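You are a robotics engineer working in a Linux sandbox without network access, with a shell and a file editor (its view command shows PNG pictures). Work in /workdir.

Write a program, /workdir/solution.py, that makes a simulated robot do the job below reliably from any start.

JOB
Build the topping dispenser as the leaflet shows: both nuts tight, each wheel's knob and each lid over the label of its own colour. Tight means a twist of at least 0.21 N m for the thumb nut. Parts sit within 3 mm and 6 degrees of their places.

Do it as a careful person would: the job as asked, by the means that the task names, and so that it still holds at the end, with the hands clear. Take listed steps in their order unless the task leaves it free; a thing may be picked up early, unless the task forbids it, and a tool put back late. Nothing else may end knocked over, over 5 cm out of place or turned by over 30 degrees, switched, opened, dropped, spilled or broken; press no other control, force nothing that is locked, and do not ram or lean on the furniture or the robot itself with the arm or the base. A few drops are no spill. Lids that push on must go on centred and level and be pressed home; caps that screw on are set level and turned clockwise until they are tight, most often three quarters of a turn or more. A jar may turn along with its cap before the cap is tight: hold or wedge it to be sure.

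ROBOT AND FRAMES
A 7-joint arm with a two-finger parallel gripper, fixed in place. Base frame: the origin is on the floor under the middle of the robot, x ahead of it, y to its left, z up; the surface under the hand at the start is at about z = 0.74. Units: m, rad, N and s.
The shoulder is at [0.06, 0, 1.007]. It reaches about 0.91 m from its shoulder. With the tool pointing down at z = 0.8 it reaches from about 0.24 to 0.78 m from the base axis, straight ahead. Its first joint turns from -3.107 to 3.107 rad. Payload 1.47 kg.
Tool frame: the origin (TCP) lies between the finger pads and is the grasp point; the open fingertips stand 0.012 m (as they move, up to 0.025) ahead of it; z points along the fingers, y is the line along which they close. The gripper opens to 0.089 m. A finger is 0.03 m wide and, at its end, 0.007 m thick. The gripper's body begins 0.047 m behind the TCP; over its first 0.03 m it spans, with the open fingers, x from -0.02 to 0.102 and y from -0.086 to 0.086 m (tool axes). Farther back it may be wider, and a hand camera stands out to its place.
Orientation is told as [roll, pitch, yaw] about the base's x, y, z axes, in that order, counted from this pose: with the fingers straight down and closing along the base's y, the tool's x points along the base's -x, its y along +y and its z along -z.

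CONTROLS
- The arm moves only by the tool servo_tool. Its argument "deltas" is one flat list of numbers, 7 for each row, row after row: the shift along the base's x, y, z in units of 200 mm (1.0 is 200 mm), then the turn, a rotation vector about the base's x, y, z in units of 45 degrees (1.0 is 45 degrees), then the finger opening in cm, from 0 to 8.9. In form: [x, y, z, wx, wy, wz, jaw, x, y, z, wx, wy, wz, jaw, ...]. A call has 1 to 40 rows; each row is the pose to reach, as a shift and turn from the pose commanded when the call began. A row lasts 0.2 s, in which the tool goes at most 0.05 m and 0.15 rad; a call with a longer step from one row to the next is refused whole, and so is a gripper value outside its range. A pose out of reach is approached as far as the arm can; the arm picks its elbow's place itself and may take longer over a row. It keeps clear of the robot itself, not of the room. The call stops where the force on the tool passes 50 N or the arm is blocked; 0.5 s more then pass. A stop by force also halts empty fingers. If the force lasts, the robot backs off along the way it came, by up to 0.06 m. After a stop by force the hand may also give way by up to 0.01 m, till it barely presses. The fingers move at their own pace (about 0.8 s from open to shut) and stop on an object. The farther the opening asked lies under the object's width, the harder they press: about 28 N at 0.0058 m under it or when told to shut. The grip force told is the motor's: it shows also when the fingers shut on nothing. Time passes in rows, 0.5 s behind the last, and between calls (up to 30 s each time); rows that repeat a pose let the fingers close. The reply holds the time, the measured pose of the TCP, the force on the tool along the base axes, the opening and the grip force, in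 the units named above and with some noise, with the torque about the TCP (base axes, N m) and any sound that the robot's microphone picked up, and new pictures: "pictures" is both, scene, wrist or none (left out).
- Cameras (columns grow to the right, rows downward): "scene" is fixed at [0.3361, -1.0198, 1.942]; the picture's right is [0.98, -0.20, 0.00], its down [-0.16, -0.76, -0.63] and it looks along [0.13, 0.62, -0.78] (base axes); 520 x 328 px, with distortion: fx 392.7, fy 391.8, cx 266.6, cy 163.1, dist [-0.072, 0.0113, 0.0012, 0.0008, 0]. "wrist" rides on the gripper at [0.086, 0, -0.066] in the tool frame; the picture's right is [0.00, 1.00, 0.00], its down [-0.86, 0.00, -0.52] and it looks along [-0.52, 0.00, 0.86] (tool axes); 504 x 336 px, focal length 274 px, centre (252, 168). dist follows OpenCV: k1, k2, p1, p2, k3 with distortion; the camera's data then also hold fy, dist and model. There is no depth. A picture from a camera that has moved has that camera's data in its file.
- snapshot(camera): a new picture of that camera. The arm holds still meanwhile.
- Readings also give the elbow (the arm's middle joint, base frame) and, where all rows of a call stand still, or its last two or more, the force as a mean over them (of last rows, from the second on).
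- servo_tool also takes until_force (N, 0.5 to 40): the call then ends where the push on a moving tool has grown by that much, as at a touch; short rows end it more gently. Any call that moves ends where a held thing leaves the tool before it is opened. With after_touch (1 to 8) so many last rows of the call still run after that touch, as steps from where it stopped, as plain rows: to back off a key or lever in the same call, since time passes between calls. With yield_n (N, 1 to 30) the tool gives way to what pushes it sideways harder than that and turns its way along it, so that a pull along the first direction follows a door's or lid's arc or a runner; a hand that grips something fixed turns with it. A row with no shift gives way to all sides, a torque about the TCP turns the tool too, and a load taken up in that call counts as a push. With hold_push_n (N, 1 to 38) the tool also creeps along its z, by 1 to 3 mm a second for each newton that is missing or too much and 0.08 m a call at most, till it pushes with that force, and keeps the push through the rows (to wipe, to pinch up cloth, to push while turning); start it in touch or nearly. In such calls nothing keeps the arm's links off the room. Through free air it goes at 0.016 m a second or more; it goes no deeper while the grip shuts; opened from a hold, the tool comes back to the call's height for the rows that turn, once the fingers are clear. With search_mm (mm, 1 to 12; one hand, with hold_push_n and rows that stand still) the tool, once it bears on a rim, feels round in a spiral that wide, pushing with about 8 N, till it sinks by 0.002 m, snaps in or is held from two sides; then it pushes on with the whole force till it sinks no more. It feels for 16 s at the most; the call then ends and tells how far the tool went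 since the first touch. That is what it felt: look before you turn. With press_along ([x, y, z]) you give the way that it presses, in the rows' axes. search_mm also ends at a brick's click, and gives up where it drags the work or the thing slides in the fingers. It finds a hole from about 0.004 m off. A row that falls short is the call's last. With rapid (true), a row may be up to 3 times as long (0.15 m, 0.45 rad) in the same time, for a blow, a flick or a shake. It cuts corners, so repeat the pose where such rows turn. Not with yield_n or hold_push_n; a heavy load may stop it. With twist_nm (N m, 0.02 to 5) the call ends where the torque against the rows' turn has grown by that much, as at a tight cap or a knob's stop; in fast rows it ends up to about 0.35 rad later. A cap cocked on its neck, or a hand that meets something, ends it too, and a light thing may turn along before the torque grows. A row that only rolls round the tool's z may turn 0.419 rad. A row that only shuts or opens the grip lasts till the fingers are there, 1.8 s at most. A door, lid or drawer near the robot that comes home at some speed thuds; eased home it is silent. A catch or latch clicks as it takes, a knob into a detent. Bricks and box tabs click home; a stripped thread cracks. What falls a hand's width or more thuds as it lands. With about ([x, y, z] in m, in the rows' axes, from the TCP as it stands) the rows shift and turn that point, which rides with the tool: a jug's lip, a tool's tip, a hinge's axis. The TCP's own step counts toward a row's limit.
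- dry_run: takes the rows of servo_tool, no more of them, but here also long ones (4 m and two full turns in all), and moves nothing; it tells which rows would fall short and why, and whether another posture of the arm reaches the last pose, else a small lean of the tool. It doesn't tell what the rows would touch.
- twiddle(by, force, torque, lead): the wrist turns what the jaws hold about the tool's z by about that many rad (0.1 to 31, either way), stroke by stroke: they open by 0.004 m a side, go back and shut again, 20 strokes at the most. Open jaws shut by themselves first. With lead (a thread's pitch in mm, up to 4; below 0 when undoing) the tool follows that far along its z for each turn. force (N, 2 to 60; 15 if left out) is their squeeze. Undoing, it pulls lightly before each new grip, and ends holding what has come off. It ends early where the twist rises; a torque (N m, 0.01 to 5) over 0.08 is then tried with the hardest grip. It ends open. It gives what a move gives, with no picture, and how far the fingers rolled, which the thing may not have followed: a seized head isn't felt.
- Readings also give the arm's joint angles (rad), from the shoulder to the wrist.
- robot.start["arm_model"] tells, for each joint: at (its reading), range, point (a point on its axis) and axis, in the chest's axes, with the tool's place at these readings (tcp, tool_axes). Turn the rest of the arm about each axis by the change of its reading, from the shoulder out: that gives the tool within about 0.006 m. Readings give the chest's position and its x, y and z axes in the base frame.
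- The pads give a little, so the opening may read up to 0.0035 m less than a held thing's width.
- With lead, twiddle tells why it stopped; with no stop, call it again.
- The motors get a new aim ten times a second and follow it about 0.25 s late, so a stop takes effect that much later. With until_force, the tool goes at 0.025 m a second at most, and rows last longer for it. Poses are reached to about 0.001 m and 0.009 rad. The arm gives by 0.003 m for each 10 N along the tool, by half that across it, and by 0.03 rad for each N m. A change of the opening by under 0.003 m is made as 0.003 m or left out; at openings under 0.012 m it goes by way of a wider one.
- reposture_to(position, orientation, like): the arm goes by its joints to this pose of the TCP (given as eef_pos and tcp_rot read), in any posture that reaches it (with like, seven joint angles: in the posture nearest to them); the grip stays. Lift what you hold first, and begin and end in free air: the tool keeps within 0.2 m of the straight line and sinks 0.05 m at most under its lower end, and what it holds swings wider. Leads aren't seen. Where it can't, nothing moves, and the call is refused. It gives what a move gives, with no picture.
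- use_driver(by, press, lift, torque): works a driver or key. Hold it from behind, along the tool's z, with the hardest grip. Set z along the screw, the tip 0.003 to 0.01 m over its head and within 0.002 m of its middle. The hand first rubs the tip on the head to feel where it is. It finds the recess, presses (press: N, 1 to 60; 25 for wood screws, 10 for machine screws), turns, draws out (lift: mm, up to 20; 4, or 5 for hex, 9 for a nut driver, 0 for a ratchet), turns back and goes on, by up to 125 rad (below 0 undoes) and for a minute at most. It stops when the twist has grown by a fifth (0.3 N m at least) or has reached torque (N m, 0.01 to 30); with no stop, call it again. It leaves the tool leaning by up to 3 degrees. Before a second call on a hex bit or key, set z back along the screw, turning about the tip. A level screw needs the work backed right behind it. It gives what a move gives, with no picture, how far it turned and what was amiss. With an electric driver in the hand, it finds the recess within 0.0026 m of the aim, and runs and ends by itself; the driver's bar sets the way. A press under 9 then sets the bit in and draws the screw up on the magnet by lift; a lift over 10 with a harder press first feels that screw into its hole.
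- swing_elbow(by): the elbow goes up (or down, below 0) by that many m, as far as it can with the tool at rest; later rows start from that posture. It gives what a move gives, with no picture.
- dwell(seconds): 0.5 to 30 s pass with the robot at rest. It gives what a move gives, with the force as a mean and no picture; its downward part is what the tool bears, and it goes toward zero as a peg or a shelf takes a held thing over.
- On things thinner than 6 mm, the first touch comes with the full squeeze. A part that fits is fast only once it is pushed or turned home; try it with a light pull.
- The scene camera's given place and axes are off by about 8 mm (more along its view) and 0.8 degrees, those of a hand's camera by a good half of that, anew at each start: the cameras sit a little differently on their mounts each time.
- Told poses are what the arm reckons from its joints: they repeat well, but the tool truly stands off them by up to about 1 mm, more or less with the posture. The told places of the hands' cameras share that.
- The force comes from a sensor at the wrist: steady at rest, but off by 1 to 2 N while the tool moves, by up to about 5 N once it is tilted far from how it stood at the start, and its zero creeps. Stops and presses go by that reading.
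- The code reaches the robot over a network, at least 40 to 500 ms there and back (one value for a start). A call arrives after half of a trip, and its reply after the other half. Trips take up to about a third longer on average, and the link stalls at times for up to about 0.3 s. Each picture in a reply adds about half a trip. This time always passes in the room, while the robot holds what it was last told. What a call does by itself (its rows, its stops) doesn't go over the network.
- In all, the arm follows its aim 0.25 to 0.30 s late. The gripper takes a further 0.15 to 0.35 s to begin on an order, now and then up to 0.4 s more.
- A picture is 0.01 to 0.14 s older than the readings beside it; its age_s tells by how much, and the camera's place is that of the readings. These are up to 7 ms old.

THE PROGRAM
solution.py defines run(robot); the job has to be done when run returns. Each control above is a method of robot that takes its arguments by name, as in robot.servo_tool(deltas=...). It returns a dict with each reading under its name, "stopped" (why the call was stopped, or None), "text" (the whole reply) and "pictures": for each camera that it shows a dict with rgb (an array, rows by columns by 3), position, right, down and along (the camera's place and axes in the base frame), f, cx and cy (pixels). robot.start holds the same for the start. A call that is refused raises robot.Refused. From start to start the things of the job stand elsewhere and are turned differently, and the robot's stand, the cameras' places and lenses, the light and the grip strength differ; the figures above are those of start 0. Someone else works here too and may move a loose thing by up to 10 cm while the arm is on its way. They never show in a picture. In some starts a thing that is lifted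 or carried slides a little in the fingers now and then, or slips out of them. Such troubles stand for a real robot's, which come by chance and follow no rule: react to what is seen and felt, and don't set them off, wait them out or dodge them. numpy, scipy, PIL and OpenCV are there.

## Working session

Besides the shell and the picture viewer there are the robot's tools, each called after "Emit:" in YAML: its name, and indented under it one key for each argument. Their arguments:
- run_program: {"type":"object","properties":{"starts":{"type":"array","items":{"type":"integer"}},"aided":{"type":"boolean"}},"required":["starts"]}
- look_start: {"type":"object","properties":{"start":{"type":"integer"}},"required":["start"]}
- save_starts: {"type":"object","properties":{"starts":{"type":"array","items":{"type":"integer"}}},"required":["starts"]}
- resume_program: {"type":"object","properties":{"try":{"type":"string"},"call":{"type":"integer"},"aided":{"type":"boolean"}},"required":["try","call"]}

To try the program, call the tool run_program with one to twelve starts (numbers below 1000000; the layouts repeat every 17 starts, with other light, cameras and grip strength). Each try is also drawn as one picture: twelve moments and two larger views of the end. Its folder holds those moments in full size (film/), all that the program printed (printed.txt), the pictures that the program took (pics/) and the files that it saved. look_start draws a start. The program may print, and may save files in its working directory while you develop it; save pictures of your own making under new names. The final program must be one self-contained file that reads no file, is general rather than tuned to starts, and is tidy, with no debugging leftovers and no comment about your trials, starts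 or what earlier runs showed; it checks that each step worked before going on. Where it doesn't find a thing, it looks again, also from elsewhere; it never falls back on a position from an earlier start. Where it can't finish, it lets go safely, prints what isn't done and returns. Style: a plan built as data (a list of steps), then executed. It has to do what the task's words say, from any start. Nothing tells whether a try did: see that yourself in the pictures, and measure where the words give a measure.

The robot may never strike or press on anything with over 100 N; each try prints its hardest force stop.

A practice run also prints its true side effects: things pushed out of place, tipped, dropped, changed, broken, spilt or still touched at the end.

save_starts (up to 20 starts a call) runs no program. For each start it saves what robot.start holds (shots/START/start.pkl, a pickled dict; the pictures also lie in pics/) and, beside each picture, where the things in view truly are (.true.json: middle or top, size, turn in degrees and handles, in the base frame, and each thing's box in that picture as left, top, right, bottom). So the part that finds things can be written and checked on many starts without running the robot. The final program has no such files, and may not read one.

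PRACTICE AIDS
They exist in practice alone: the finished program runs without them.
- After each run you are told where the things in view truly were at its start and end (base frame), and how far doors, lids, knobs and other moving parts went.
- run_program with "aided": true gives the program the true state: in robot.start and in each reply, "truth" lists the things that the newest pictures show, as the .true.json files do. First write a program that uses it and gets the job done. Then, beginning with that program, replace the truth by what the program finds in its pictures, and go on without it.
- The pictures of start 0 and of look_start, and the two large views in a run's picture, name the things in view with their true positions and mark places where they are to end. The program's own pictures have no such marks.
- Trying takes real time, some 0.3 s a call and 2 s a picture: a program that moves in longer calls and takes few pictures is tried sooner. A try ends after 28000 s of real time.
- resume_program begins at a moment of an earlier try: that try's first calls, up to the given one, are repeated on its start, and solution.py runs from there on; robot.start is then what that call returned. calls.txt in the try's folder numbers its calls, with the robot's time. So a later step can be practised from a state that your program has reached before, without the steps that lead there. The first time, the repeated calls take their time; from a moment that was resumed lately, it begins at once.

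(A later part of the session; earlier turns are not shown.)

```bash
cd /workdir && cat src/35*.py src/40*.py src/50*.py
```

```text
# ---------------------------------------------------------------- searching pictures for shapes

class Chart:
    """A patch of the table from above. Edges of several views agree on the level where they truly lie.

    Edges in the known things are left out.
    """
    CELL = 2.5 * MM
    WAYS = 8

    def __init__(self, views, low, high, table, known=()):
        self.views, self.low, self.table, self.known = views, np.array(low[:2]), table, known
        self.size = np.ceil((np.array(high[:2]) - self.low) / self.CELL).astype(int)
        self.layers = {}

    def places(self, cells):
        return self.low + np.asarray(cells) * self.CELL

    def cells(self, points):
        return np.clip(np.round((points[..., :2] - self.low) / self.CELL), 0, self.size - 1).astype(np.int32)

    def hull(self, points):
        blank = np.zeros(self.size[::-1], np.uint8)
        return cv2.fillConvexPoly(blank, cv2.convexHull(self.cells(points)), 1) > 0

    def warp(self, view, picture, height):
        corners = np.float32([(0, 0), (1, 0), (0, 1)])
        origin, right, down = carry(inverse(view.pose), np.c_[self.places(corners), [self.table + height] * 3])
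        lens = np.array([[view.f, 0, view.centre[0]], [0, view.f, view.centre[1]], [0, 0, 1]])
        return cv2.warpPerspective(picture, lens @ np.c_[right - origin, down - origin, origin], tuple(self.size),
                                   flags=cv2.INTER_LINEAR | cv2.WARP_INVERSE_MAP)

    def bare(self, wood):
        """A map of the cells where some view shows the table's own colour."""
        bare = np.zeros(self.size[::-1], bool)
        for view in self.views:
            ratio = np.log((cv2.blur(view.rgb, (3, 3)) + 5.0) / (wood + 5))
            alike = (np.ptp(ratio, axis=2) < 0.25) & (np.abs(ratio.mean(2)) < 0.35)
            bare |= self.warp(view, alike * view.trust, 0) > 0.3
        return ndimage.binary_closing(bare)

    def layer(self, height):
        """For each direction, a map of how well the views bear out an edge at this height."""
        if height not in self.layers:
            total = np.zeros((self.WAYS, *self.size[::-1]), np.float32)
            weight = np.full(self.size[::-1], 0.2, np.float32)
            for view in self.views:
                trust = self.warp(view, view.trust, height)
                x, y, w, h = cv2.boundingRect(np.uint8(trust > 0))
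                if w and view.pose[2, 3] > self.table + height + 0.03:
                    total[:, y:y + h, x:x + w] += self.ridges(view, height, (x, y), (w, h)) * trust[y:y + h, x:x + w]
                    weight += trust
            for thing in self.known:
                if thing.points[:, 2].min() - 3 * MM < self.table + height < thing.points[:, 2].max() + 3 * MM:
                    rows, columns = np.nonzero(ndimage.binary_dilation(self.hull(thing.points), iterations=2))
                    points = np.c_[self.places(np.c_[columns, rows]), np.full(len(rows), self.table + height)]
                    total[:, rows, columns] *= thing.distance(points) > 3 * MM
            self.layers[height] = total / weight
        return self.layers[height]

    def ridges(self, view, height, corner, size):
        pixels, tangents, clear = view.edges
        ends = [view.on_level(pixels + k * tangents, self.table + height)[:, :2] for k in (-0.3, 0.3)]
        ways = heading((ends[1] - ends[0]).T) / np.pi * self.WAYS
        marks = np.zeros((self.WAYS, *size[::-1]), np.float32)
        for end, rounded in itertools.product(ends, (np.floor(ways), np.ceil(ways))):
            cells = np.round((end - self.low) / self.CELL).astype(int) - corner
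            keep = ((cells >= 0) & (cells < size)).all(1)
            worth = clear * np.minimum(2 - 2 * np.abs(ways - rounded), 1)
            np.maximum.at(marks, (rounded[keep].astype(int) % self.WAYS, cells[keep, 1], cells[keep, 0]), worth[keep])
        lines = [np.minimum(2 * cv2.GaussianBlur(mark, (0, 0), 0.9), 1) for mark in marks]
        return np.array([line - cv2.blur(line, (11, 11)) for line in lines])

    def matches(self, shape, lying, symmetry, count, rises=(0,)):
        """The best poses for the shape with their scores: lying as given or higher by a rise, at any place and turn."""
        eye = carry(inverse(lying), 3 * UP)
        points, tangents, weights = shape.edge_spots(eye)
        seen = ~shape.hides(eye, points, 0.1 * MM) | ~shape.hides(eye, points + 0.6 * MM * unit(eye), 0.1 * MM)
        points, tangents = carry(lying, points), tangents @ lying[:3, :3].T
        chosen = np.flatnonzero(seen & (np.abs(tangents[:, 2]) < 0.75) & (weights >= 0.5))
        chosen = chosen[np.linspace(0, len(chosen) - 1, min(len(chosen), 70)).astype(int)]
        points, ways, weights = points[chosen], heading(tangents[chosen].T), weights[chosen] / weights[chosen].sum()
        radius = np.linalg.norm(points[:, :2], axis=1).max()
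        pad, found = int(radius / self.CELL) + 2, []
        yaws = np.linspace(0, 2 * np.pi / symmetry, int(np.ceil(np.pi * radius / self.CELL / symmetry)), endpoint=False)
        for rise in rises:
            heights = np.round((points[:, 2] + rise) / (2 * MM) + 0.01).astype(int).tolist()
            layers = {h: np.pad(self.layer(h * 2 * MM), ((0, 0), (pad, pad), (pad, pad))) for h in set(heights)}
            (wide, high), (best, best_yaw) = self.size.tolist(), np.zeros((2, *self.size[::-1]), np.float32)
            for yaw in yaws:
                score = np.zeros_like(best)
                cells = np.round(carry(flat(yaw=yaw), points)[:, :2] / self.CELL).astype(int) + pad
                turned = np.round((ways + yaw) / np.pi * self.WAYS).astype(int) % self.WAYS
                for (x, y), way, h, weight in zip(cells.tolist(), turned.tolist(), heights, weights.tolist()):
                    cv2.scaleAdd(layers[h][way, y:y + high, x:x + wide], weight, score, score)
                best_yaw[score > best] = yaw
                best = np.maximum(best, score)
            rows, columns = np.nonzero((best == cv2.dilate(best, np.ones((7, 7)))) & (best > 0.05))
            order = np.argsort(-best[rows, columns])[:count]
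            found += [(best[y, x], flat(*self.places((x, y)), self.table + rise, best_yaw[y, x]) @ lying)
                      for y, x in zip(rows[order], columns[order])]
        return found


# ---------------------------------------------------------------- the arm

class Trouble(Exception):
    """A step did not work out."""


@dataclass
class Posture:
    """stretch: from shoulder to wrist; bend: how far the hand is from pointing along the forearm; spin: the last joint."""
    wrist: np.ndarray
    elbow: np.ndarray
    stretch: np.ndarray
    bend: np.ndarray
    spin: np.ndarray


class Arm:
    """Moves the tool, and knows roughly where the arm's links are for a pose of the tool."""
    UPPER_ARM, FOREARM, FOREARM_BEND, WRIST_BACK, WRIST_SIDE = 0.2977, 0.3512, 12.75 * DEG, 0.2468, 0.076
    STRETCH, SPIN, OPEN = 0.641, 2.9, 0.089

    def __init__(self, robot):
        self.robot, self.jaw = robot, self.OPEN
        chest = frame(robot.start["chest position"], np.transpose(robot.start["chest axes"]))
        self.shoulder = carry(chest, robot.start["arm_model"]["point"][1])
        self.note(robot.start)
        self.aim = self.pose
        self.eye = Eye(inverse(self.pose) @ camera_pose(robot.start["pictures"]["wrist"]))

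    def note(self, reply):
        self.reply, self.opening = reply, reply["opening"]
        self.pose = frame(reply["eef_pos"], Rotation.from_euler("xyz", reply["tcp_rot"]).as_matrix() @ FINGERS_DOWN)

    def pose_at(self, bearing, radius, z, spin, lean_x=0.0, lean_y=0.0):
        """A pose from polar figures about the shoulder. At spin 0 the camera is on the far side of the hand."""
        about = flat(*self.shoulder[:2], 0, bearing)
        return about @ frame((radius, 0, z), turn((lean_x, lean_y, 0)) @ turn((np.pi - spin) * UP) @ FINGERS_DOWN)

    def polar(self, pose):
        out = pose[:2, 3] - self.shoulder[:2]
        rotation = turn(-heading(out) * UP) @ pose[:3, :3] @ FINGERS_DOWN
        lean = unit(np.cross(UP, rotation[:, 2])) * tilt(rotation)
        spin = wrap(np.pi - heading(turn(-lean) @ rotation[:, 0]))
        return np.array([heading(out), length(out), pose[2, 3], spin, *lean[:2]])

    def links(self, poses):
        """The arm's posture for each pose, with the elbow up."""
        axis = poses[:, :3, 2]
        forearm = poses[:, :3, 3] - self.WRIST_BACK * axis - self.shoulder
        behind = forearm.copy()
        for _ in range(4):
            side = unit(axis * (forearm * axis).sum(1, keepdims=True) - forearm)
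            wrist = behind + self.WRIST_SIDE * side
            stretch = np.linalg.norm(wrist, axis=1, keepdims=True)
            out = wrist / stretch
            above = unit(UP - out * out[:, 2:])
            slope = np.arccos(np.clip((stretch ** 2 + self.FOREARM ** 2 - self.UPPER_ARM ** 2)
                                      / (2 * stretch * self.FOREARM), -1, 1))
            forearm = out * np.cos(slope + self.FOREARM_BEND) - above * np.sin(slope + self.FOREARM_BEND)
        elbow = wrist - self.FOREARM * (out * np.cos(slope) - above * np.sin(slope))
        across = np.cross(out, above)
        return Posture(wrist + self.shoulder, elbow + self.shoulder, stretch[:, 0],
                       bend=(axis * np.cross(forearm, across)).sum(1) + 0.6 * np.abs((axis * across).sum(1)),
                       spin=np.arctan2((side * poses[:, :3, 1]).sum(1), -(side * poses[:, :3, 0]).sum(1)))

    def wound_up(self):
        """Whether the elbow or the shoulder has drifted far from the usual posture."""
        return (length(self.links(self.pose[None]).elbow[0] - self.reply["elbow"]) > 0.07
                or abs(self.reply["joint angles"][0] - self.polar(self.pose)[0]) > 1.2)

    def drawn_in(self, poses):
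        """The poses, each moved toward the shoulder as far as it takes to be within reach."""
        poses = np.array(poses)
        for _ in range(3):
            excess = np.maximum(self.links(poses).stretch - self.STRETCH - 3 * MM, 0)
            poses[:, :2, 3] += excess[:, None] * unit(self.shoulder[:2] - poses[:, :2, 3])
        return poses

    def ends(self, start, goal):
        """Polar figures for a move from here, with the spins on the same side of its limit as the last joint."""
        a, b = self.polar(start), self.polar(goal)
        for figures, joint in ((a, self.reply["joint angles"][6]), (b, self.links(goal[None]).spin[0])):
            figures[3] = joint + wrap(figures[3] - joint)
        return a, b

    def arc(self, start, goal):
        """Poses round the shoulder from start to goal, a row apart."""
        a, b = self.ends(start, goal)
        bearing, radius, z, spin, *lean = b - a
        count = max(length((bearing * max(a[1], b[1]), radius, z)) / 0.04, length((bearing - spin, *lean)) / 0.125)
        return list(self.drawn_in([self.pose_at(*(a + part * (b - a))) for part in steps(count)]))

    def line(self, start, goal, step=0.025):
        return list(self.drawn_in(straight(start, goal, step)))

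    def rows(self, poses):
        """The rows of one call, for as many of the poses as a call takes."""
        rows = []
        for pose in poses[:40]:
            shift, swing = difference(self.aim, pose)
            if length(swing) > 2.8:
                break
            rows.append([*shift / 0.2, *swing / (45 * DEG), np.clip(100 * self.jaw, 0, 8.9)])
        return np.array(rows)

    def call(self, control, aim=None, **arguments):
        """Runs a control and keeps track of the commanded pose. Returns why it stopped early, or None."""
        try:
            self.note(getattr(self.robot, control)(**arguments))
        except self.robot.Refused as refusal:
            raise Trouble(f"{control} was refused: {refusal}") from refusal
        self.aim = self.pose
        if "left the tool" in (self.reply["stopped"] or ""):
            raise Trouble("the part slipped out of the fingers")
        if aim is not None and not self.reply["stopped"] and near(aim, self.pose, 1.5 * MM, 1.5 * DEG):
            self.aim = between(aim, self.pose, 0.25)
        return self.reply["stopped"]

    def follow(self, poses, **options):
        """Goes through the poses. Returns why the arm stopped early, or None."""
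        poses = [pose for a, b in itertools.pairwise([self.aim, *poses]) for pose in straight(a, b, 0.047, 0.145)]
        while poses:
            rows = self.rows(poses)
            aim, poses = poses[len(rows) - 1], poses[len(rows):]
            if self.call("servo_tool", aim, deltas=rows.ravel().tolist(), **options):
                return self.reply["stopped"]
            if not near(aim, self.pose, 0.025, 12 * DEG):
                return "the arm fell short"
        return None

    def move(self, poses):
        stopped = self.follow(poses)
        if stopped:
            raise Trouble(f"a move ended early: {stopped}")

    def move_to(self, goal):
        self.move(self.line(self.aim, goal))

    def feel_to(self, goal, force, via=None):
        """Goes slowly toward the goal till it meets that much force. Returns how far it stayed short."""
        start = self.aim if via is None else via
        self.follow(self.line(self.aim, start, 5 * MM) + self.line(start, goal, 5 * MM), until_force=force)
        return unit(difference(start, goal)[0]) @ difference(self.pose, goal)[0]

    def press(self, force, **options):
        self.rest(5, hold_push_n=force, press_along=[0.0, 0.0, -1.0], **options)

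    def unwind(self, pose):
        """Goes to the pose with the elbow up and the arm in one plane."""
        bearing, _, _, spin, *_ = self.polar(pose)
        angles = Rotation.from_matrix(pose[:3, :3] @ FINGERS_DOWN).as_euler("xyz")
        self.call("reposture_to", position=pose[:3, 3].tolist(), orientation=angles.tolist(),
                  like=[float(bearing), -0.2, 0.0, 1.9, 0.0, 1.44, float(spin)])

    def rest(self, rows=1, **options):
        return self.follow([self.aim] * rows, **options)

    @property
    def squeezing(self):
        return self.opening > self.jaw + 3 * MM

    def set_jaw(self, opening):
        self.jaw = opening
        self.rest()

    def look(self):
        self.rest(pictures="wrist")
        return View(self.reply["pictures"]["wrist"], self.eye, self.opening)


# ---------------------------------------------------------------- what is where

GOOD_FIT, FAIR_FIT, POOR_FIT = 0.5, 0.38, 0.27
PLAY = 9 * MM
HOVER, LIFT = 0.07, 0.045
REST_OVERHANG = 0.035


@dataclass(eq=False)
class Thing:
    """station: where along the stand the label of its colour is, if it has a colour."""
    kind: Kind
    pose: np.ndarray
    station: int = None
    mounted: bool = False

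    @property
    def middle(self):
        return carry(self.pose, self.kind.shape.middle)

    @property
    def points(self):
        return carry(self.pose, self.kind.shape.filling)

    def distance(self, points):
        """How far the points are from the thing; below zero inside it."""
        boxes = np.array(self.kind.shape.boxes)
        beyond = np.abs(carry(inverse(self.pose), points)[..., None, :] - boxes[:, 0]) - boxes[:, 1]
        return (np.linalg.norm(np.maximum(beyond, 0), axis=-1) + np.minimum(beyond.max(-1), 0)).min(-1)

    def gap(self, others):
        return min((other.distance(self.points).min() for other in others), default=1.0)


def outlines(things):
    return [(thing.kind.shape, thing.pose) for thing in things]


def backed_off(tool, by=HOVER):
    return shifted(tool, by * unit(UP - tool[:3, 2]))


class Scene:
    """The things on the table, found and followed in pictures."""

    def __init__(self):
        self.things, self.table, self.stand = [], 0.74, None
        self.grey, self.wood, self.labels = None, None, {}
        self.chart, self.area, self.bare = None, None, None

    def loose(self, kind=None):
        return [thing for thing in self.things if thing.kind in PARTS and kind in (None, thing.kind) and not thing.mounted]

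    def built(self):
        return [thing for thing in self.things if thing.mounted]

    def without(self, *things):
        return [thing for thing in self.things if thing not in things]

    def in_front_of(self, thing, ignore=()):
        """The outlines of whatever is near enough to hide some of the thing."""
        return outlines(other for other in self.without(thing, *ignore) if thing.gap([other]) < 0.1)

    @staticmethod
    def best_views(thing, views, count=5):
        sights = [view.pose[:3, 3] - thing.middle for view in views]
        worth = np.array([view.sees(thing.points).mean() ** 0.5 * sight[2] / (sight @ sight) for view, sight in zip(views, sights)])
        return [views[i] for i in np.argsort(-worth)[:count] if worth[i] > 0.3 * worth.max()]

    def fit(self, thing, views, doubt, tries=(frame(),), reaches=(4, 3, 2, 2), ignore=(), count=5):
        """The best pose for the thing near where it is held to be, and how well that fits (0..1)."""
        views, others = self.best_views(thing, views, count), self.in_front_of(thing, ignore)
        return max((refine(thing.kind.shape, thing.pose @ start, views, others, doubt, reaches) for start in tries),
                   key=lambda result: result[1])

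    def sightings(self, chart, kind, ignore=(), least=GOOD_FIT):
        """Things of this kind that the chart shows, apart from the known ones, the surest first."""
        tries = [frame()]
        if kind is GRATE:
            tries = [flat(x=x * MM) for x in (0, -5.5, 5.5, -11, 11)]
        elif kind in (CHUTE, HOPPER, LID):
            tries.append(flat(yaw=90 * DEG))
        doubt = spread(4, 5, 6, 4) if kind is BRIDGE else spread(3, 0, 0, 5)
        rated = []
        for lying in kind.laid:
            for score, pose in chart.matches(kind.shape, lying, kind.symmetry, kind.count + 6):
                thing = Thing(kind, pose)
                if thing.gap(self.without(*ignore)) > -4 * MM:
                    thing.pose, share = self.fit(thing, chart.views, doubt, tries, (5, 4, 3, 2, 2), ignore)
                    rated.append((score + share, share, thing))
        found = []
        for _, share, thing in sorted(rated, key=lambda entry: -entry[0]):
            if share > least and thing.gap(found) > -4 * MM:
                thing.station = self.station_of(thing, chart.views)
                found.append(thing)
        return found

    def rummage(self, kind, views, centre, reach, rises):
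        """Guesses at a stray part near the centre, lying any way at one of these heights over the table."""
        reach += np.linalg.norm(kind.shape.filling - kind.shape.middle, axis=1).max()
        chart = Chart(views, centre - reach, centre + reach, self.table, self.things)
        matches = [match for attitude in kind.fallen for match in chart.matches(kind.shape, kind.lying(attitude), 1, 3, rises)]
        guesses = []
        for _, pose in sorted(matches, key=lambda match: -match[0])[:300]:
            thing = Thing(kind, pose)
            rivals = sum(length(thing.middle - guess.middle) < 0.04 for guess in guesses)
            if len(guesses) < 50 and rivals < 30 and self.has_room(thing, 8):
                guesses.append(thing)
        return guesses

    def weigh(self, guesses, views):
        """Fits the guesses to the views. Returns pairs of merit and thing, the best first."""
        rated = []
        for guess in guesses:
            pose, share = self.fit(guess, views, spread(4, 5, 12, 8), reaches=(7, 5, 4, 3, 2, 2), count=7)
            thing = Thing(guess.kind, pose)
            if self.has_room(thing, 5):
                rated.append((share - self.oddness(thing, views), thing))
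        return sorted(rated, key=lambda pair: -pair[0])

    def oddness(self, thing, views):
        """How much speaks against a pose: it sinks into the table, rests on nothing, or has its dark end the wrong way."""
        height = thing.points[:, 2].min() - self.table
        oddness = 30 * max(-height - 2 * MM, 0) * (thing.kind is not WHEEL)
        oddness += 0.04 * (min(height, thing.gap(self.things)) > 3 * MM)
        if "dark" in thing.kind.shape.tones:
            dark, clear = (np.vstack([view.colours(carry(thing.pose, thing.kind.shape.tones[patch])) for view in views])
                           for patch in ("dark", "clear"))
            oddness += 0.2 * (dark.sum() * len(clear) > 0.85 * clear.sum() * len(dark))
        return oddness

    def settle(self, thing, views):
        """Sets a thing that all but stands on the table exactly so, and reads its colour."""
        lean = abs(np.arcsin(thing.pose[2, 1])) if thing.kind is WHEEL else tilt(thing.pose)
        level = flat(*thing.middle[:2], self.table, heading(thing.pose[:, 1]) - 90 * DEG) @ thing.kind.lying(np.eye(3))
        if lean < (1.5 if thing.kind.long else 6) * DEG and abs(Thing(thing.kind, level).middle[2] - thing.middle[2]) < 2.5 * MM:
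            thing.pose = self.fit(Thing(thing.kind, level), views, spread(2, 0, 0, 3))[0]
        thing.station = self.station_of(thing, views)

    def has_room(self, thing, overlap):
        """Whether the thing lies in neither the table nor another thing, but for an overlap in mm; hollow ones take more."""
        return thing.points[:, 2].min() > self.table - (overlap + 2) * MM and all(
            thing.gap([other]) > -(overlap + 15 * (other.kind in (CHUTE, HOPPER))) * MM for other in self.things)

    def hue(self, thing, patch, views):
        """The direction in which a patch's colour leaves grey; glare changes it little."""
        points = carry(thing.pose, thing.kind.shape.tones[patch])
        colours = np.vstack([view.colours(points) for view in self.best_views(thing, views, 8)]) / self.grey
        return unit((colours / (colours.mean(1, keepdims=True) + 1e-6) - 1).sum(0))

    def station_of(self, thing, views):
        if "colour" not in thing.kind.shape.tones:
            return None
        hue = self.hue(thing, "colour", views)
        return max(STATIONS, key=lambda x: hue @ self.labels[x])

    def calibrate(self, views):
        """Finds the stand's pose, the table's height and the camera's true place together; reads the labels."""
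        rough, eye = self.stand.pose, views[0].eye

        def place(x):
            return [inverse(view.told @ frame(x[6:9], turn(x[9:]))) @ nudged(rough, x[:6], rough[:3, 3]) for view in views]

        x, share, _ = fit_edges([(view, STAND.shape, ()) for view in views], place,
                                np.r_[spread(10, 4, 0, 3), spread(6, 6, 0.6, 0.6)], (14, 10, 7, 5, 3, 2, 2, 1.5))
        eye.error, self.stand.pose = frame(x[6:9], turn(x[9:])), nudged(rough, x[:6], rough[:3, 3])
        self.table = self.stand.pose[2, 3]
        around = [(x * MM, y * MM, 0) for x in range(-200, 201, 20) for y in (-80, 85, 110, 135)]
        self.grey, self.wood = (np.median(np.vstack([view.colours(carry(self.stand.pose, points)) for view in views]), 0)
                                for points in (STAND.shape.tones["grey"], around))
        self.labels = {x: self.hue(self.stand, x, views) for x in STATIONS}
        return share

    def chart_of(self, views, centre, reach):
        """A chart of as much of the square round the centre as the views look down on."""
        below = np.array([view.on_level(view.centre[None], self.table)[0] for view in views])
        return Chart(views, np.maximum(centre - reach, below.min(0) - 0.36), np.minimum(centre + reach, below.max(0) + 0.36),
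                     self.table)

    def find_leaflet(self, chart):
        """The long straight edge with the most paper leaning back from it."""
        def paper(thing):
            points = carry(thing.pose, LEAFLET.shape.tones["paper"])
            colours = np.vstack([view.colours(points) for view in chart.views])
            return (colours[:, 2] > min(1.7 * self.wood[2], 220)).sum() / (len(colours) + 30)

        guesses = [Thing(LEAFLET, nudged(pose, np.r_[0, 0, 0, 0, 0, yaw], pose[:3, 3]))
                   for _, pose in chart.matches(LEAFLET.shape, LEAFLET.laid[0], 2, 150) for yaw in (0, np.pi)]
        leaflet = max(guesses, key=paper, default=None)
        if leaflet and paper(leaflet) > 0.4:
            leaflet.pose = self.fit(leaflet, chart.views, spread(15, 0, 0, 2), reaches=(12, 8, 4, 2))[0]
            self.things.append(leaflet)

    def take_stock(self, views):
        """Lists all the things that the views show round the stand, and notes where the table is bare."""
        self.chart = self.chart_of(views, self.stand.middle, 0.8)
        self.things = [self.stand]
        self.find_leaflet(self.chart)
        for kind in PARTS:
            for thing in self.sightings(self.chart, kind):
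                if thing.station in self.lacking(kind):
                    self.things.append(thing)
        self.chart.layers.clear()
        points = np.vstack([thing.points for thing in self.things if thing.kind is not LEAFLET])
        self.area = self.chart.hull(points)
        self.bare = self.chart.bare(self.wood) | self.covered(self.loose(), 6 * MM)
        self.bare &= self.area & ~self.covered(self.loose(BRIDGE), REST_OVERHANG)

    def covered(self, things, margin=0.0):
        cells = np.zeros(self.chart.size[::-1], bool)
        for thing in things:
            cells |= self.chart.hull(thing.points)
        return ndimage.distance_transform_edt(~cells) * Chart.CELL <= margin

    def hazards(self, things):
        """A map of how bad it would be for a part to fall there."""
        hazards = np.where(self.bare, 1.0, 2.0) + 0.3 * ndimage.distance_transform_edt(~self.area)
        behind = carry(self.stand.pose, list(itertools.product((-0.17, 0.17), (0, 0.25), (0,))))
        hazards[self.chart.hull(behind)] += 3
        for thing in things:
            harm = 1 + 40 * np.ptp(thing.points[:, 2]) if thing in self.loose() else 4 if thing is self.stand else 10
            hazards = np.maximum(hazards, harm * self.covered([thing], 0.015))
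        return hazards

    def lacking(self, kind):
        """The stations of the parts of this kind that are not accounted for; None for each one without a colour."""
        known = [thing.station for thing in self.things if thing.kind is kind]
        return [x for x in STATIONS if x not in known] if "colour" in kind.shape.tones else [None] * (kind.count - len(known))

    def missing(self):
        return [kind for kind in PARTS if self.lacking(kind)]

    def gone(self, thing, views):
        """Whether the views show the thing's place well, and the thing is not there."""
        others = self.in_front_of(thing)
        shown = sum(view.sees(thing.points, others).mean() * view.steepness(thing.middle) for view in views)
        return shown > 1.2 and self.fit(thing, views, spread(1, 1, 1, 1))[1] < FAIR_FIT

    def move_dispenser(self, change):
        for thing in self.built():
            thing.pose = change @ thing.pose

    def follow_dispenser(self, views):
        """Corrects the place of the stand and of all that is mounted on it. Returns how well they fit the views."""
        pairs, pivot = list(itertools.product(views, self.built())), views[0].tool[:3, 3]
        step, share, _ = fit_edges([(view, thing.kind.shape, self.in_front_of(thing)) for view, thing in pairs],
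                                   lambda x: [inverse(view.pose) @ nudged(thing.pose, x, pivot) for view, thing in pairs],
                                   spread(1, 0, 0, 0.1))
        if share < POOR_FIT:
            raise Trouble("the stand is not where it was")
        self.move_dispenser(nudged(frame(), step, pivot))
        return share

    def review(self, views):
        """Finds the stand again if it has been moved, and forgets the loose things that are no longer in their places."""
        if self.gone(self.stand, views):
            chart = self.chart_of(views, self.stand.middle, 0.35)
            for stand in self.sightings(chart, STAND, self.things, FAIR_FIT)[:1]:
                self.move_dispenser(stand.pose @ inverse(self.stand.pose))
        self.things = self.without(*(thing for thing in self.loose() if self.gone(thing, views)))
```

```bash
cd /workdir && cat src/60*.py
```

```text
# ---------------------------------------------------------------- choosing grasps and ways

@dataclass(frozen=True)
class Seat:
    """Where a part belongs, in mm in the stand's frame."""
    kind: Kind
    x: int
    z: float
    y: float = MIDLINE

    def pose(self, stand):
        return stand.pose @ flat(self.x * MM, self.y * MM, self.z * MM)

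    def releases(self, stand):
        """The poses in which the part may be let go."""
        return self.pose(stand) @ np.array([flat(z=self.kind.drop * MM, yaw=2 * np.pi * part) for part in steps(self.kind.symmetry)])

    def holds(self, thing, stand):
        """Whether the thing sits here, well within the 3 mm and 6 degrees that are asked."""
        place = self.pose(stand)
        yaw = wrap(heading((inverse(place) @ thing.pose)[:, 0]) * self.kind.symmetry) / self.kind.symmetry
        return (length(thing.middle - carry(place, self.kind.shape.middle)) < 2.6 * MM
                and (self.kind is NUT or abs(yaw) < 4 * DEG) and (self.kind is WHEEL or tilt(thing.pose) < 4 * DEG))

    def takes(self, thing):
        return thing.kind is self.kind and thing.station in (None, self.x)


@dataclass
class Shift:
    """Brings a thing to another place, with the tool starting at this pose: held in the grasp, or pushed if there is none."""
    thing: Thing
    place: np.ndarray
    tool: np.ndarray
    opening: float
    grasp: Grasp = None


def cheapest(costs, count):
    return [i for i in np.argsort(costs)[:count] if np.isfinite(costs[i])]


class Planner:
    """Finds grasps, parking places and routes that keep the hand and the arm clear of things."""

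    def __init__(self, arm, scene):
        self.arm, self.scene = arm, scene
        self.whim, self.chance = 0.0, np.random.default_rng(0)

    def room(self, tools, opening, things, load=()):
        """For each pose of the tool, the least gap round the hand, the forearm and the load's points."""
        spheres = np.vstack([hand_spheres(opening), *(np.r_[point, 0] for point in load)])
        posture = self.arm.links(tools)
        forearm = posture.wrist[:, None] + np.linspace(0, 0.7, 6)[:, None] * (posture.elbow - posture.wrist)[:, None]
        centres = np.hstack([spheres[:, :3] @ tools[:, :3, :3].transpose(0, 2, 1) + tools[:, None, :3, 3], forearm])
        radii = np.r_[spheres[:, 3], [0.075] * 6]
        gaps = centres[..., 2] - self.scene.table
        for thing in things:
            low, high = thing.points.min(0), thing.points.max(0)
            close = np.maximum(low - centres, centres - high).max(-1) < radii + 0.03
            gaps[close] = np.minimum(gaps[close], thing.distance(centres[close]))
        return (gaps - radii).min(1)

    def strain(self, tools, width, things):
        """How awkward it is to come to each of these poses from above and grip; infinite where it cannot be done.

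        After a failure the whim adds some chance, so that another way gets tried.
        """
        posture = self.arm.links(tools)
        stretch, spin, lean = posture.stretch, np.abs(posture.spin), np.arccos(np.clip(-tools[:, 2, 2], -1, 1))
        fine = ((stretch < Arm.STRETCH) & (stretch > np.minimum(0.16 + 0.4 * lean, 0.34)) & (posture.bend > 0.15)
                & (spin < Arm.SPIN) & (lean < 80 * DEG))
        room = np.where(fine, 1.0, 0.0)
        for back, up in ((0, 0), (0.02, 0), (0.045, 0), (HOVER, 0), (HOVER, 0.06), (HOVER, 0.12)):
            way = tools[room > 1.5 * MM]
            way[:, :3, 3] += back * unit(UP - way[:, :3, 2]) + up * UP
            room[room > 1.5 * MM] = np.minimum(room[room > 1.5 * MM], self.room(way, width + PLAY, things))
        strain = (np.maximum(1 - room / (7 * MM), 0) + 20 * np.maximum(stretch - 0.62, 0) + 3 * np.maximum(0.3 - stretch, 0)
                  + 0.03 * spin + np.maximum(spin - 2.6, 0) + lean + self.whim * self.chance.random(len(tools)))
        return np.where(room > 1.5 * MM, strain, np.inf)

    def costs(self, kind, pose, things, onward=0.0):
        """The cost of each of a kind's grasps for a part at this pose, with the cost of what is to follow."""
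        widths, tools = np.array([grasp.width for grasp in kind.grasps]), pose @ np.array([grasp.tool for grasp in kind.grasps])
        costs = np.array([grasp.cost for grasp in kind.grasps]) + onward
        for width in set(widths):
            chosen = (widths == width) & np.isfinite(costs)
            costs[chosen] += self.strain(tools[chosen], width, things)
        return costs

    def seating_costs(self, seat, things):
        """The cost of ending in the seat with each grasp."""
        turned = seat.releases(self.scene.stand)
        return np.array([self.strain(turned @ grasp.tool, grasp.width, things).min() if grasp.upright else np.inf
                         for grasp in seat.kind.grasps])

    @staticmethod
    def leans(kind, lying):
        """How far the hand leans in each grasp of a part that lies so; infinite where it would meet the table."""
        def lean(grasp):
            tool, spheres = lying @ grasp.tool, hand_spheres(grasp.width + PLAY)
            clear = (carry(tool, spheres[:, :3])[:, 2] - spheres[:, 3]).min() > 1.5 * MM
            return np.pi - tilt(tool) if clear else np.inf

        return np.array([lean(grasp) for grasp in kind.grasps])

    def best_grasp(self, thing, onward=0.0):
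        """The cost of the best grasp for the thing where it lies, and that grasp."""
        costs = self.costs(thing.kind, thing.pose, self.scene.without(thing), onward)
        return costs.min(), thing.kind.grasps[costs.argmin()]

    # ---- getting at parts that cannot be taken as they lie

    def parking_places(self, thing, lying, others):
        """Poses for the thing, lying so on bare table; the roomiest and handiest first."""
        chart = self.scene.chart
        edge = ndimage.distance_transform_edt(self.scene.bare) * Chart.CELL
        free = np.minimum(6 * edge, ndimage.distance_transform_edt(~self.scene.covered(others)) * Chart.CELL)
        spots = chart.places(8 * np.argwhere(free[::8, ::8] > 0.025)[:, ::-1])
        poses = np.tile([flat(z=self.scene.table, yaw=2 * np.pi * part) for part in steps(18)], (len(spots), 1, 1))
        poses[:, :2, 3] = np.repeat(spots, 18, 0)
        outline = np.unique(carry(lying, thing.kind.shape.filling)[:, :2].round(3), axis=0)
        cells = chart.cells(outline @ poses[:, :2, :2].transpose(0, 2, 1) + poses[:, None, :2, 3])
        gap = free[cells[..., 1], cells[..., 0]].min(1)
        radius, way = (np.linalg.norm(poses[:, :2, 3] - point[:2], axis=1) for point in (self.arm.shoulder, thing.middle))
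        order = np.argsort(3 * np.abs(radius - 0.57) + 0.8 * way - 15 * np.minimum(gap, 0.06))
        return poses[order[gap[order] > 10 * MM]] @ lying

    def parking(self, thing, others, onward, future=(), avoid=()):
        """A grasp and a place from where the thing can be taken as the onward costs ask, or else be stood up."""
        kind, upright = thing.kind, thing.kind.lying(np.eye(3))
        picks = self.costs(kind, thing.pose, others)
        stages = [(upright, onward)]
        if tilt(thing.pose) > 30 * DEG:
            stages += [(kind.lying(*stage), 0.0 if stage[1] else self.leans(kind, upright)) for stage in kind.stages]
        for lying, later in stages if np.isfinite(picks).any() else ():
            leans = self.leans(kind, lying)
            firsts = cheapest(picks + leans, 10)
            later = later + np.array([grasp.cost for grasp in kind.grasps])
            seconds = cheapest(later + leans, 12)
            places = self.parking_places(thing, lying, [*others, *avoid]) if firsts and seconds else ()
            for batch in (places[i:i + 200] for i in range(0, len(places), 200)):
                costs = picks[firsts, None] + self.strains(kind, firsts, batch, others)
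                fine = np.isfinite(costs).any(0)
                costs[:, fine] += (later[seconds, None] + self.strains(kind, seconds, batch[fine], [*others, *future])).min(0)
                which, where = np.unravel_index(costs.argmin(), costs.shape)
                if np.isfinite(costs[which, where]):
                    grasp = kind.grasps[firsts[which]]
                    return Shift(thing, batch[where], thing.pose @ grasp.tool, grasp.width + PLAY, grasp)
        return None

    def strains(self, kind, indices, places, things):
        return np.array([self.strain(places @ kind.grasps[i].tool, kind.grasps[i].width, things) for i in indices])

    def refuge(self, thing, tool, width):
        """A place to put down a thing that is held with the tool at this pose in its frame."""
        others = self.scene.without(thing)
        for stage in [(np.eye(3), 0), *thing.kind.stages, (thing.pose[:3, :3], 0)]:
            places = self.parking_places(thing, thing.kind.lying(*stage), others)[:1500]
            costs = self.strain(places @ tool, width, others) + np.arange(len(places)) / 1000
            if np.isfinite(costs).any():
                return places[costs.argmin()]
        raise Trouble(f"there is no place to put down the {thing.kind.name}")

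    def pushing(self, thing, others):
        """A push with the fingers that slides the thing over the table to where it can be gripped."""
        inward = heading(self.arm.shoulder - thing.middle)
        for distance, angle in itertools.product((0.06, 0.1, 0.15), sorted(range(-165, 181, 15), key=abs)):
            way = turn((inward + angle * DEG) * UP)[:, 0]
            path = [Thing(thing.kind, shifted(thing.pose, part * distance * way)) for part in steps(4)]
            column, row = self.scene.chart.cells(path[-1].middle)
            if (self.scene.area[row, column] and min(each.gap(others) for each in path) > min(thing.gap(others), 0) - 2 * MM
                    and all(np.isfinite(self.costs(thing.kind, each.pose, others)).any() for each in path[-2:])):
                opening = np.clip(0.4 * np.ptp(thing.points @ np.cross(UP, way)), 0.016, 0.07)
                tools = self.pushers(thing, way, opening)
                costs = self.strain(tools, opening - PLAY, [thing, *others]) + 20 * tools[:, 2, 3]
                for part in steps(3):
                    costs += self.strain(frame(part * (distance + 0.01) * way) @ tools, opening - PLAY, others) / 3
                if np.isfinite(costs).any():
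                    return Shift(thing, path[-1].pose, tools[costs.argmin()], opening)
        return None

    def pushers(self, thing, way, opening):
        """Poses with the fingertips low down and just behind the thing."""
        tools, fingers = [], hand_spheres(opening)
        fingers = fingers[fingers[:, 2] > 0]
        for lean, spin in itertools.product((0, 20, 30, 40, 50, -20, -35), range(0, 360, 90)):
            rotation = turn(lean * DEG * np.cross(UP, way)) @ turn((heading(way) + spin * DEG) * UP) @ FINGERS_DOWN
            tips = np.r_[fingertip(opening) * rotation[:2, 2], (fingers[:, :3] @ rotation[2] - fingers[:, 3]).min()]
            tools += [frame(np.r_[thing.middle[:2], thing.points[:, 2].min() + height] - back * way - tips, rotation)
                      for back in np.arange(0.01, 0.22, 0.005) for height in (5 * MM, 17 * MM)]
        tools = np.array(tools)
        return tools[self.room(frame(0.016 * way) @ tools, opening, [thing]) < -MM]

    def remedy(self, thing, onward, future=()):
        """A shift of the thing, or of one in its way, that helps toward taking it as the onward costs ask."""
        around = sorted(self.scene.loose(), key=lambda other: -1 if other is thing else other.gap([thing]))
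        for count, other in enumerate(around[:7], 1):
            others = self.scene.without(*around[:count])
            shift = self.parking(thing, others, onward, future) or self.pushing(thing, others)
            if shift and other is not thing:
                upright = np.array([0 if grasp.upright else np.inf for grasp in other.kind.grasps])
                needed = Thing(HAND, shift.tool), Thing(thing.kind, shift.place)
                shift = self.parking(other, self.scene.without(other), upright, future, needed)
            if shift:
                return shift
        raise Trouble(f"there is no way to take the {thing.kind.name}")

    # ---- routes

    def gaps(self, poses, things, load=()):
        return self.room(np.array(poses), max(self.arm.opening, self.arm.jaw), things, load)

    def lifted(self, pose):
        """The pose, raised till there is ample room round the hand."""
        poses = self.arm.drawn_in([shifted(pose, rise * UP) for rise in np.arange(0, 0.3, 0.015)])
        return poses[np.argmax(np.minimum(self.gaps(poses, self.scene.things), 0.025))]

    def route(self, goal):
        """For the empty hand: up, across above all loose things and whatever else is on the way, and down."""
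        start, things = self.arm.aim, self.scene.things
        if near(start, goal, 0.12, 5 * DEG) and self.gaps(self.arm.line(start, goal, 0.01), things).min() > 0.012:
            return self.arm.line(start, goal, 0.04)
        for height in max(start[2, 3], goal[2, 3], self.scene.table + 0.145) + np.arange(0, 0.32, 0.02):
            up, over = (shifted(pose, (height - pose[2, 3]) * UP) for pose in (start, goal))
            across = self.arm.arc(up, over)
            if self.gaps(across, things).min() > 0.022:
                break
        return self.with_ends([up, *across], goal)

    def with_ends(self, across, goal):
        """Adds the way straight up to the first pose and straight down from the last, with a halt at the corners."""
        rise, fall = self.arm.line(self.arm.aim, across[0], 0.04), self.arm.line(across[-1], goal, 0.04)
        return ((rise + rise[-1:] if across[0][2, 3] > self.arm.aim[2, 3] + 3 * MM else []) + across[1:]
                + (across[-1:] + fall if across[-1][2, 3] > goal[2, 3] + MM else []))

    def carrying_route(self, goal, thing, load):
        """With a part in hand: low and over bare table for as long as can be, so that a fall does the least harm."""
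        start, things, chart = self.arm.aim, self.scene.without(thing), self.scene.chart
        hazards = self.scene.hazards(things)
        margin = np.clip(self.gaps([goal], things, load)[0] - 4 * MM, 0.01, 0.02)

        def risk(poses):
            points = load @ poses[:, :3, :3].transpose(0, 2, 1) + poses[:, None, :3, 3]
            cells = chart.cells(points)
            harm = hazards[cells[..., 1], cells[..., 0]].mean(1) * (points[..., 2].min(1) - self.scene.table + 0.02)
            return np.linalg.norm(np.diff(poses[:, :3, 3], axis=0), axis=1) @ (harm[1:] + harm[:-1])

        ways = [self.ground_way(corners, goal, load) for corners in self.detours(start[:2, 3], goal[:2, 3])]
        ways = [self.over_things(way, goal, things, load, margin) for way in [ways[0], *sorted(ways[1:], key=risk)[:4]]]
        return self.with_ends(list(min(ways, key=lambda way: risk(np.array([start, *way, goal])))), goal)

    def detours(self, start, goal):
        """The corners of ways over the table: the straight one, and others that come to the goal from all sides."""
        shoulder = self.arm.shoulder[:2]
        ways = [[start, start + 0.9 * (goal - start), goal]]
        for angle, far, aside in itertools.product(range(0, 360, 45), (0.11, 0.15), (-0.12, -0.06, 0, 0.06, 0.12)):
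            gate = goal + far * (self.scene.stand.pose[:3, :3] @ turn(angle * DEG * UP))[:2, 0]
            corners = [(start + gate) / 2 + aside * unit(gate - start)[::-1] * (1, -1), gate]
            if all(0.28 < length(corner - shoulder) < 0.72 for corner in corners):
                ways.append([start, *corners, goal])
        return ways

    def ground_way(self, corners, goal, load):
        """Poses along the corners with the load just above the table. The hand has done its turning by the last corner."""
        a, b = self.arm.ends(self.arm.aim, goal)
        lengths = np.linalg.norm(np.diff(corners, axis=0), axis=1) + MM
        turned = np.minimum(np.r_[0, np.cumsum(lengths)] / lengths[:-1].sum(), 1)
        stops = [np.r_[heading(out), length(out), (a + part * (b - a))[2:]]
                 for out, part in zip(corners - self.arm.shoulder[:2], turned)]
        stops[-2][3] = np.clip(b[3] + stops[-2][0] - b[0], -3, 3)
        figures = stops[:1]
        for (one, other), distance in zip(itertools.pairwise(stops), lengths):
            bearing, _, _, spin, *lean = other - one
            figures += [one + part * (other - one) for part in steps(max(distance / 0.03, length((bearing - spin, *lean)) / 0.135))]
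        poses = np.array([self.arm.pose_at(*each) for each in figures])
        poses[:, 2, 3] = self.scene.table + 0.035 - (poses[:, 2, :3] @ load.T).min(1)
        return poses

    def over_things(self, poses, goal, things, load, margin):
        """Raises the poses to a way that climbs no sooner and no higher than the things beneath it ask for."""
        rises = np.arange(0, 0.33, 0.015)
        trials = self.arm.drawn_in(np.vstack([frame(rise * UP) @ poses for rise in rises]))
        tight = self.gaps(trials, things, load).reshape(len(rises), -1) < margin
        heights = poses[:, 2, 3] + (tight * (rises[:, None] + rises[1])).max(0)
        heights[0], heights[-1] = self.arm.aim[2, 3], goal[2, 3]
        along = np.r_[0, np.cumsum(np.linalg.norm(np.diff(poses[:, :2, 3], axis=0), axis=1))]
        heights = (heights - 2 * np.maximum(np.abs(along - along[:, None]) - 0.032, 0)).max(1)
        poses = poses.copy()
        poses[:, 2, 3] = np.minimum(np.maximum.accumulate(heights), np.maximum.accumulate(heights[::-1])[::-1])
        return self.arm.drawn_in(poses)
```

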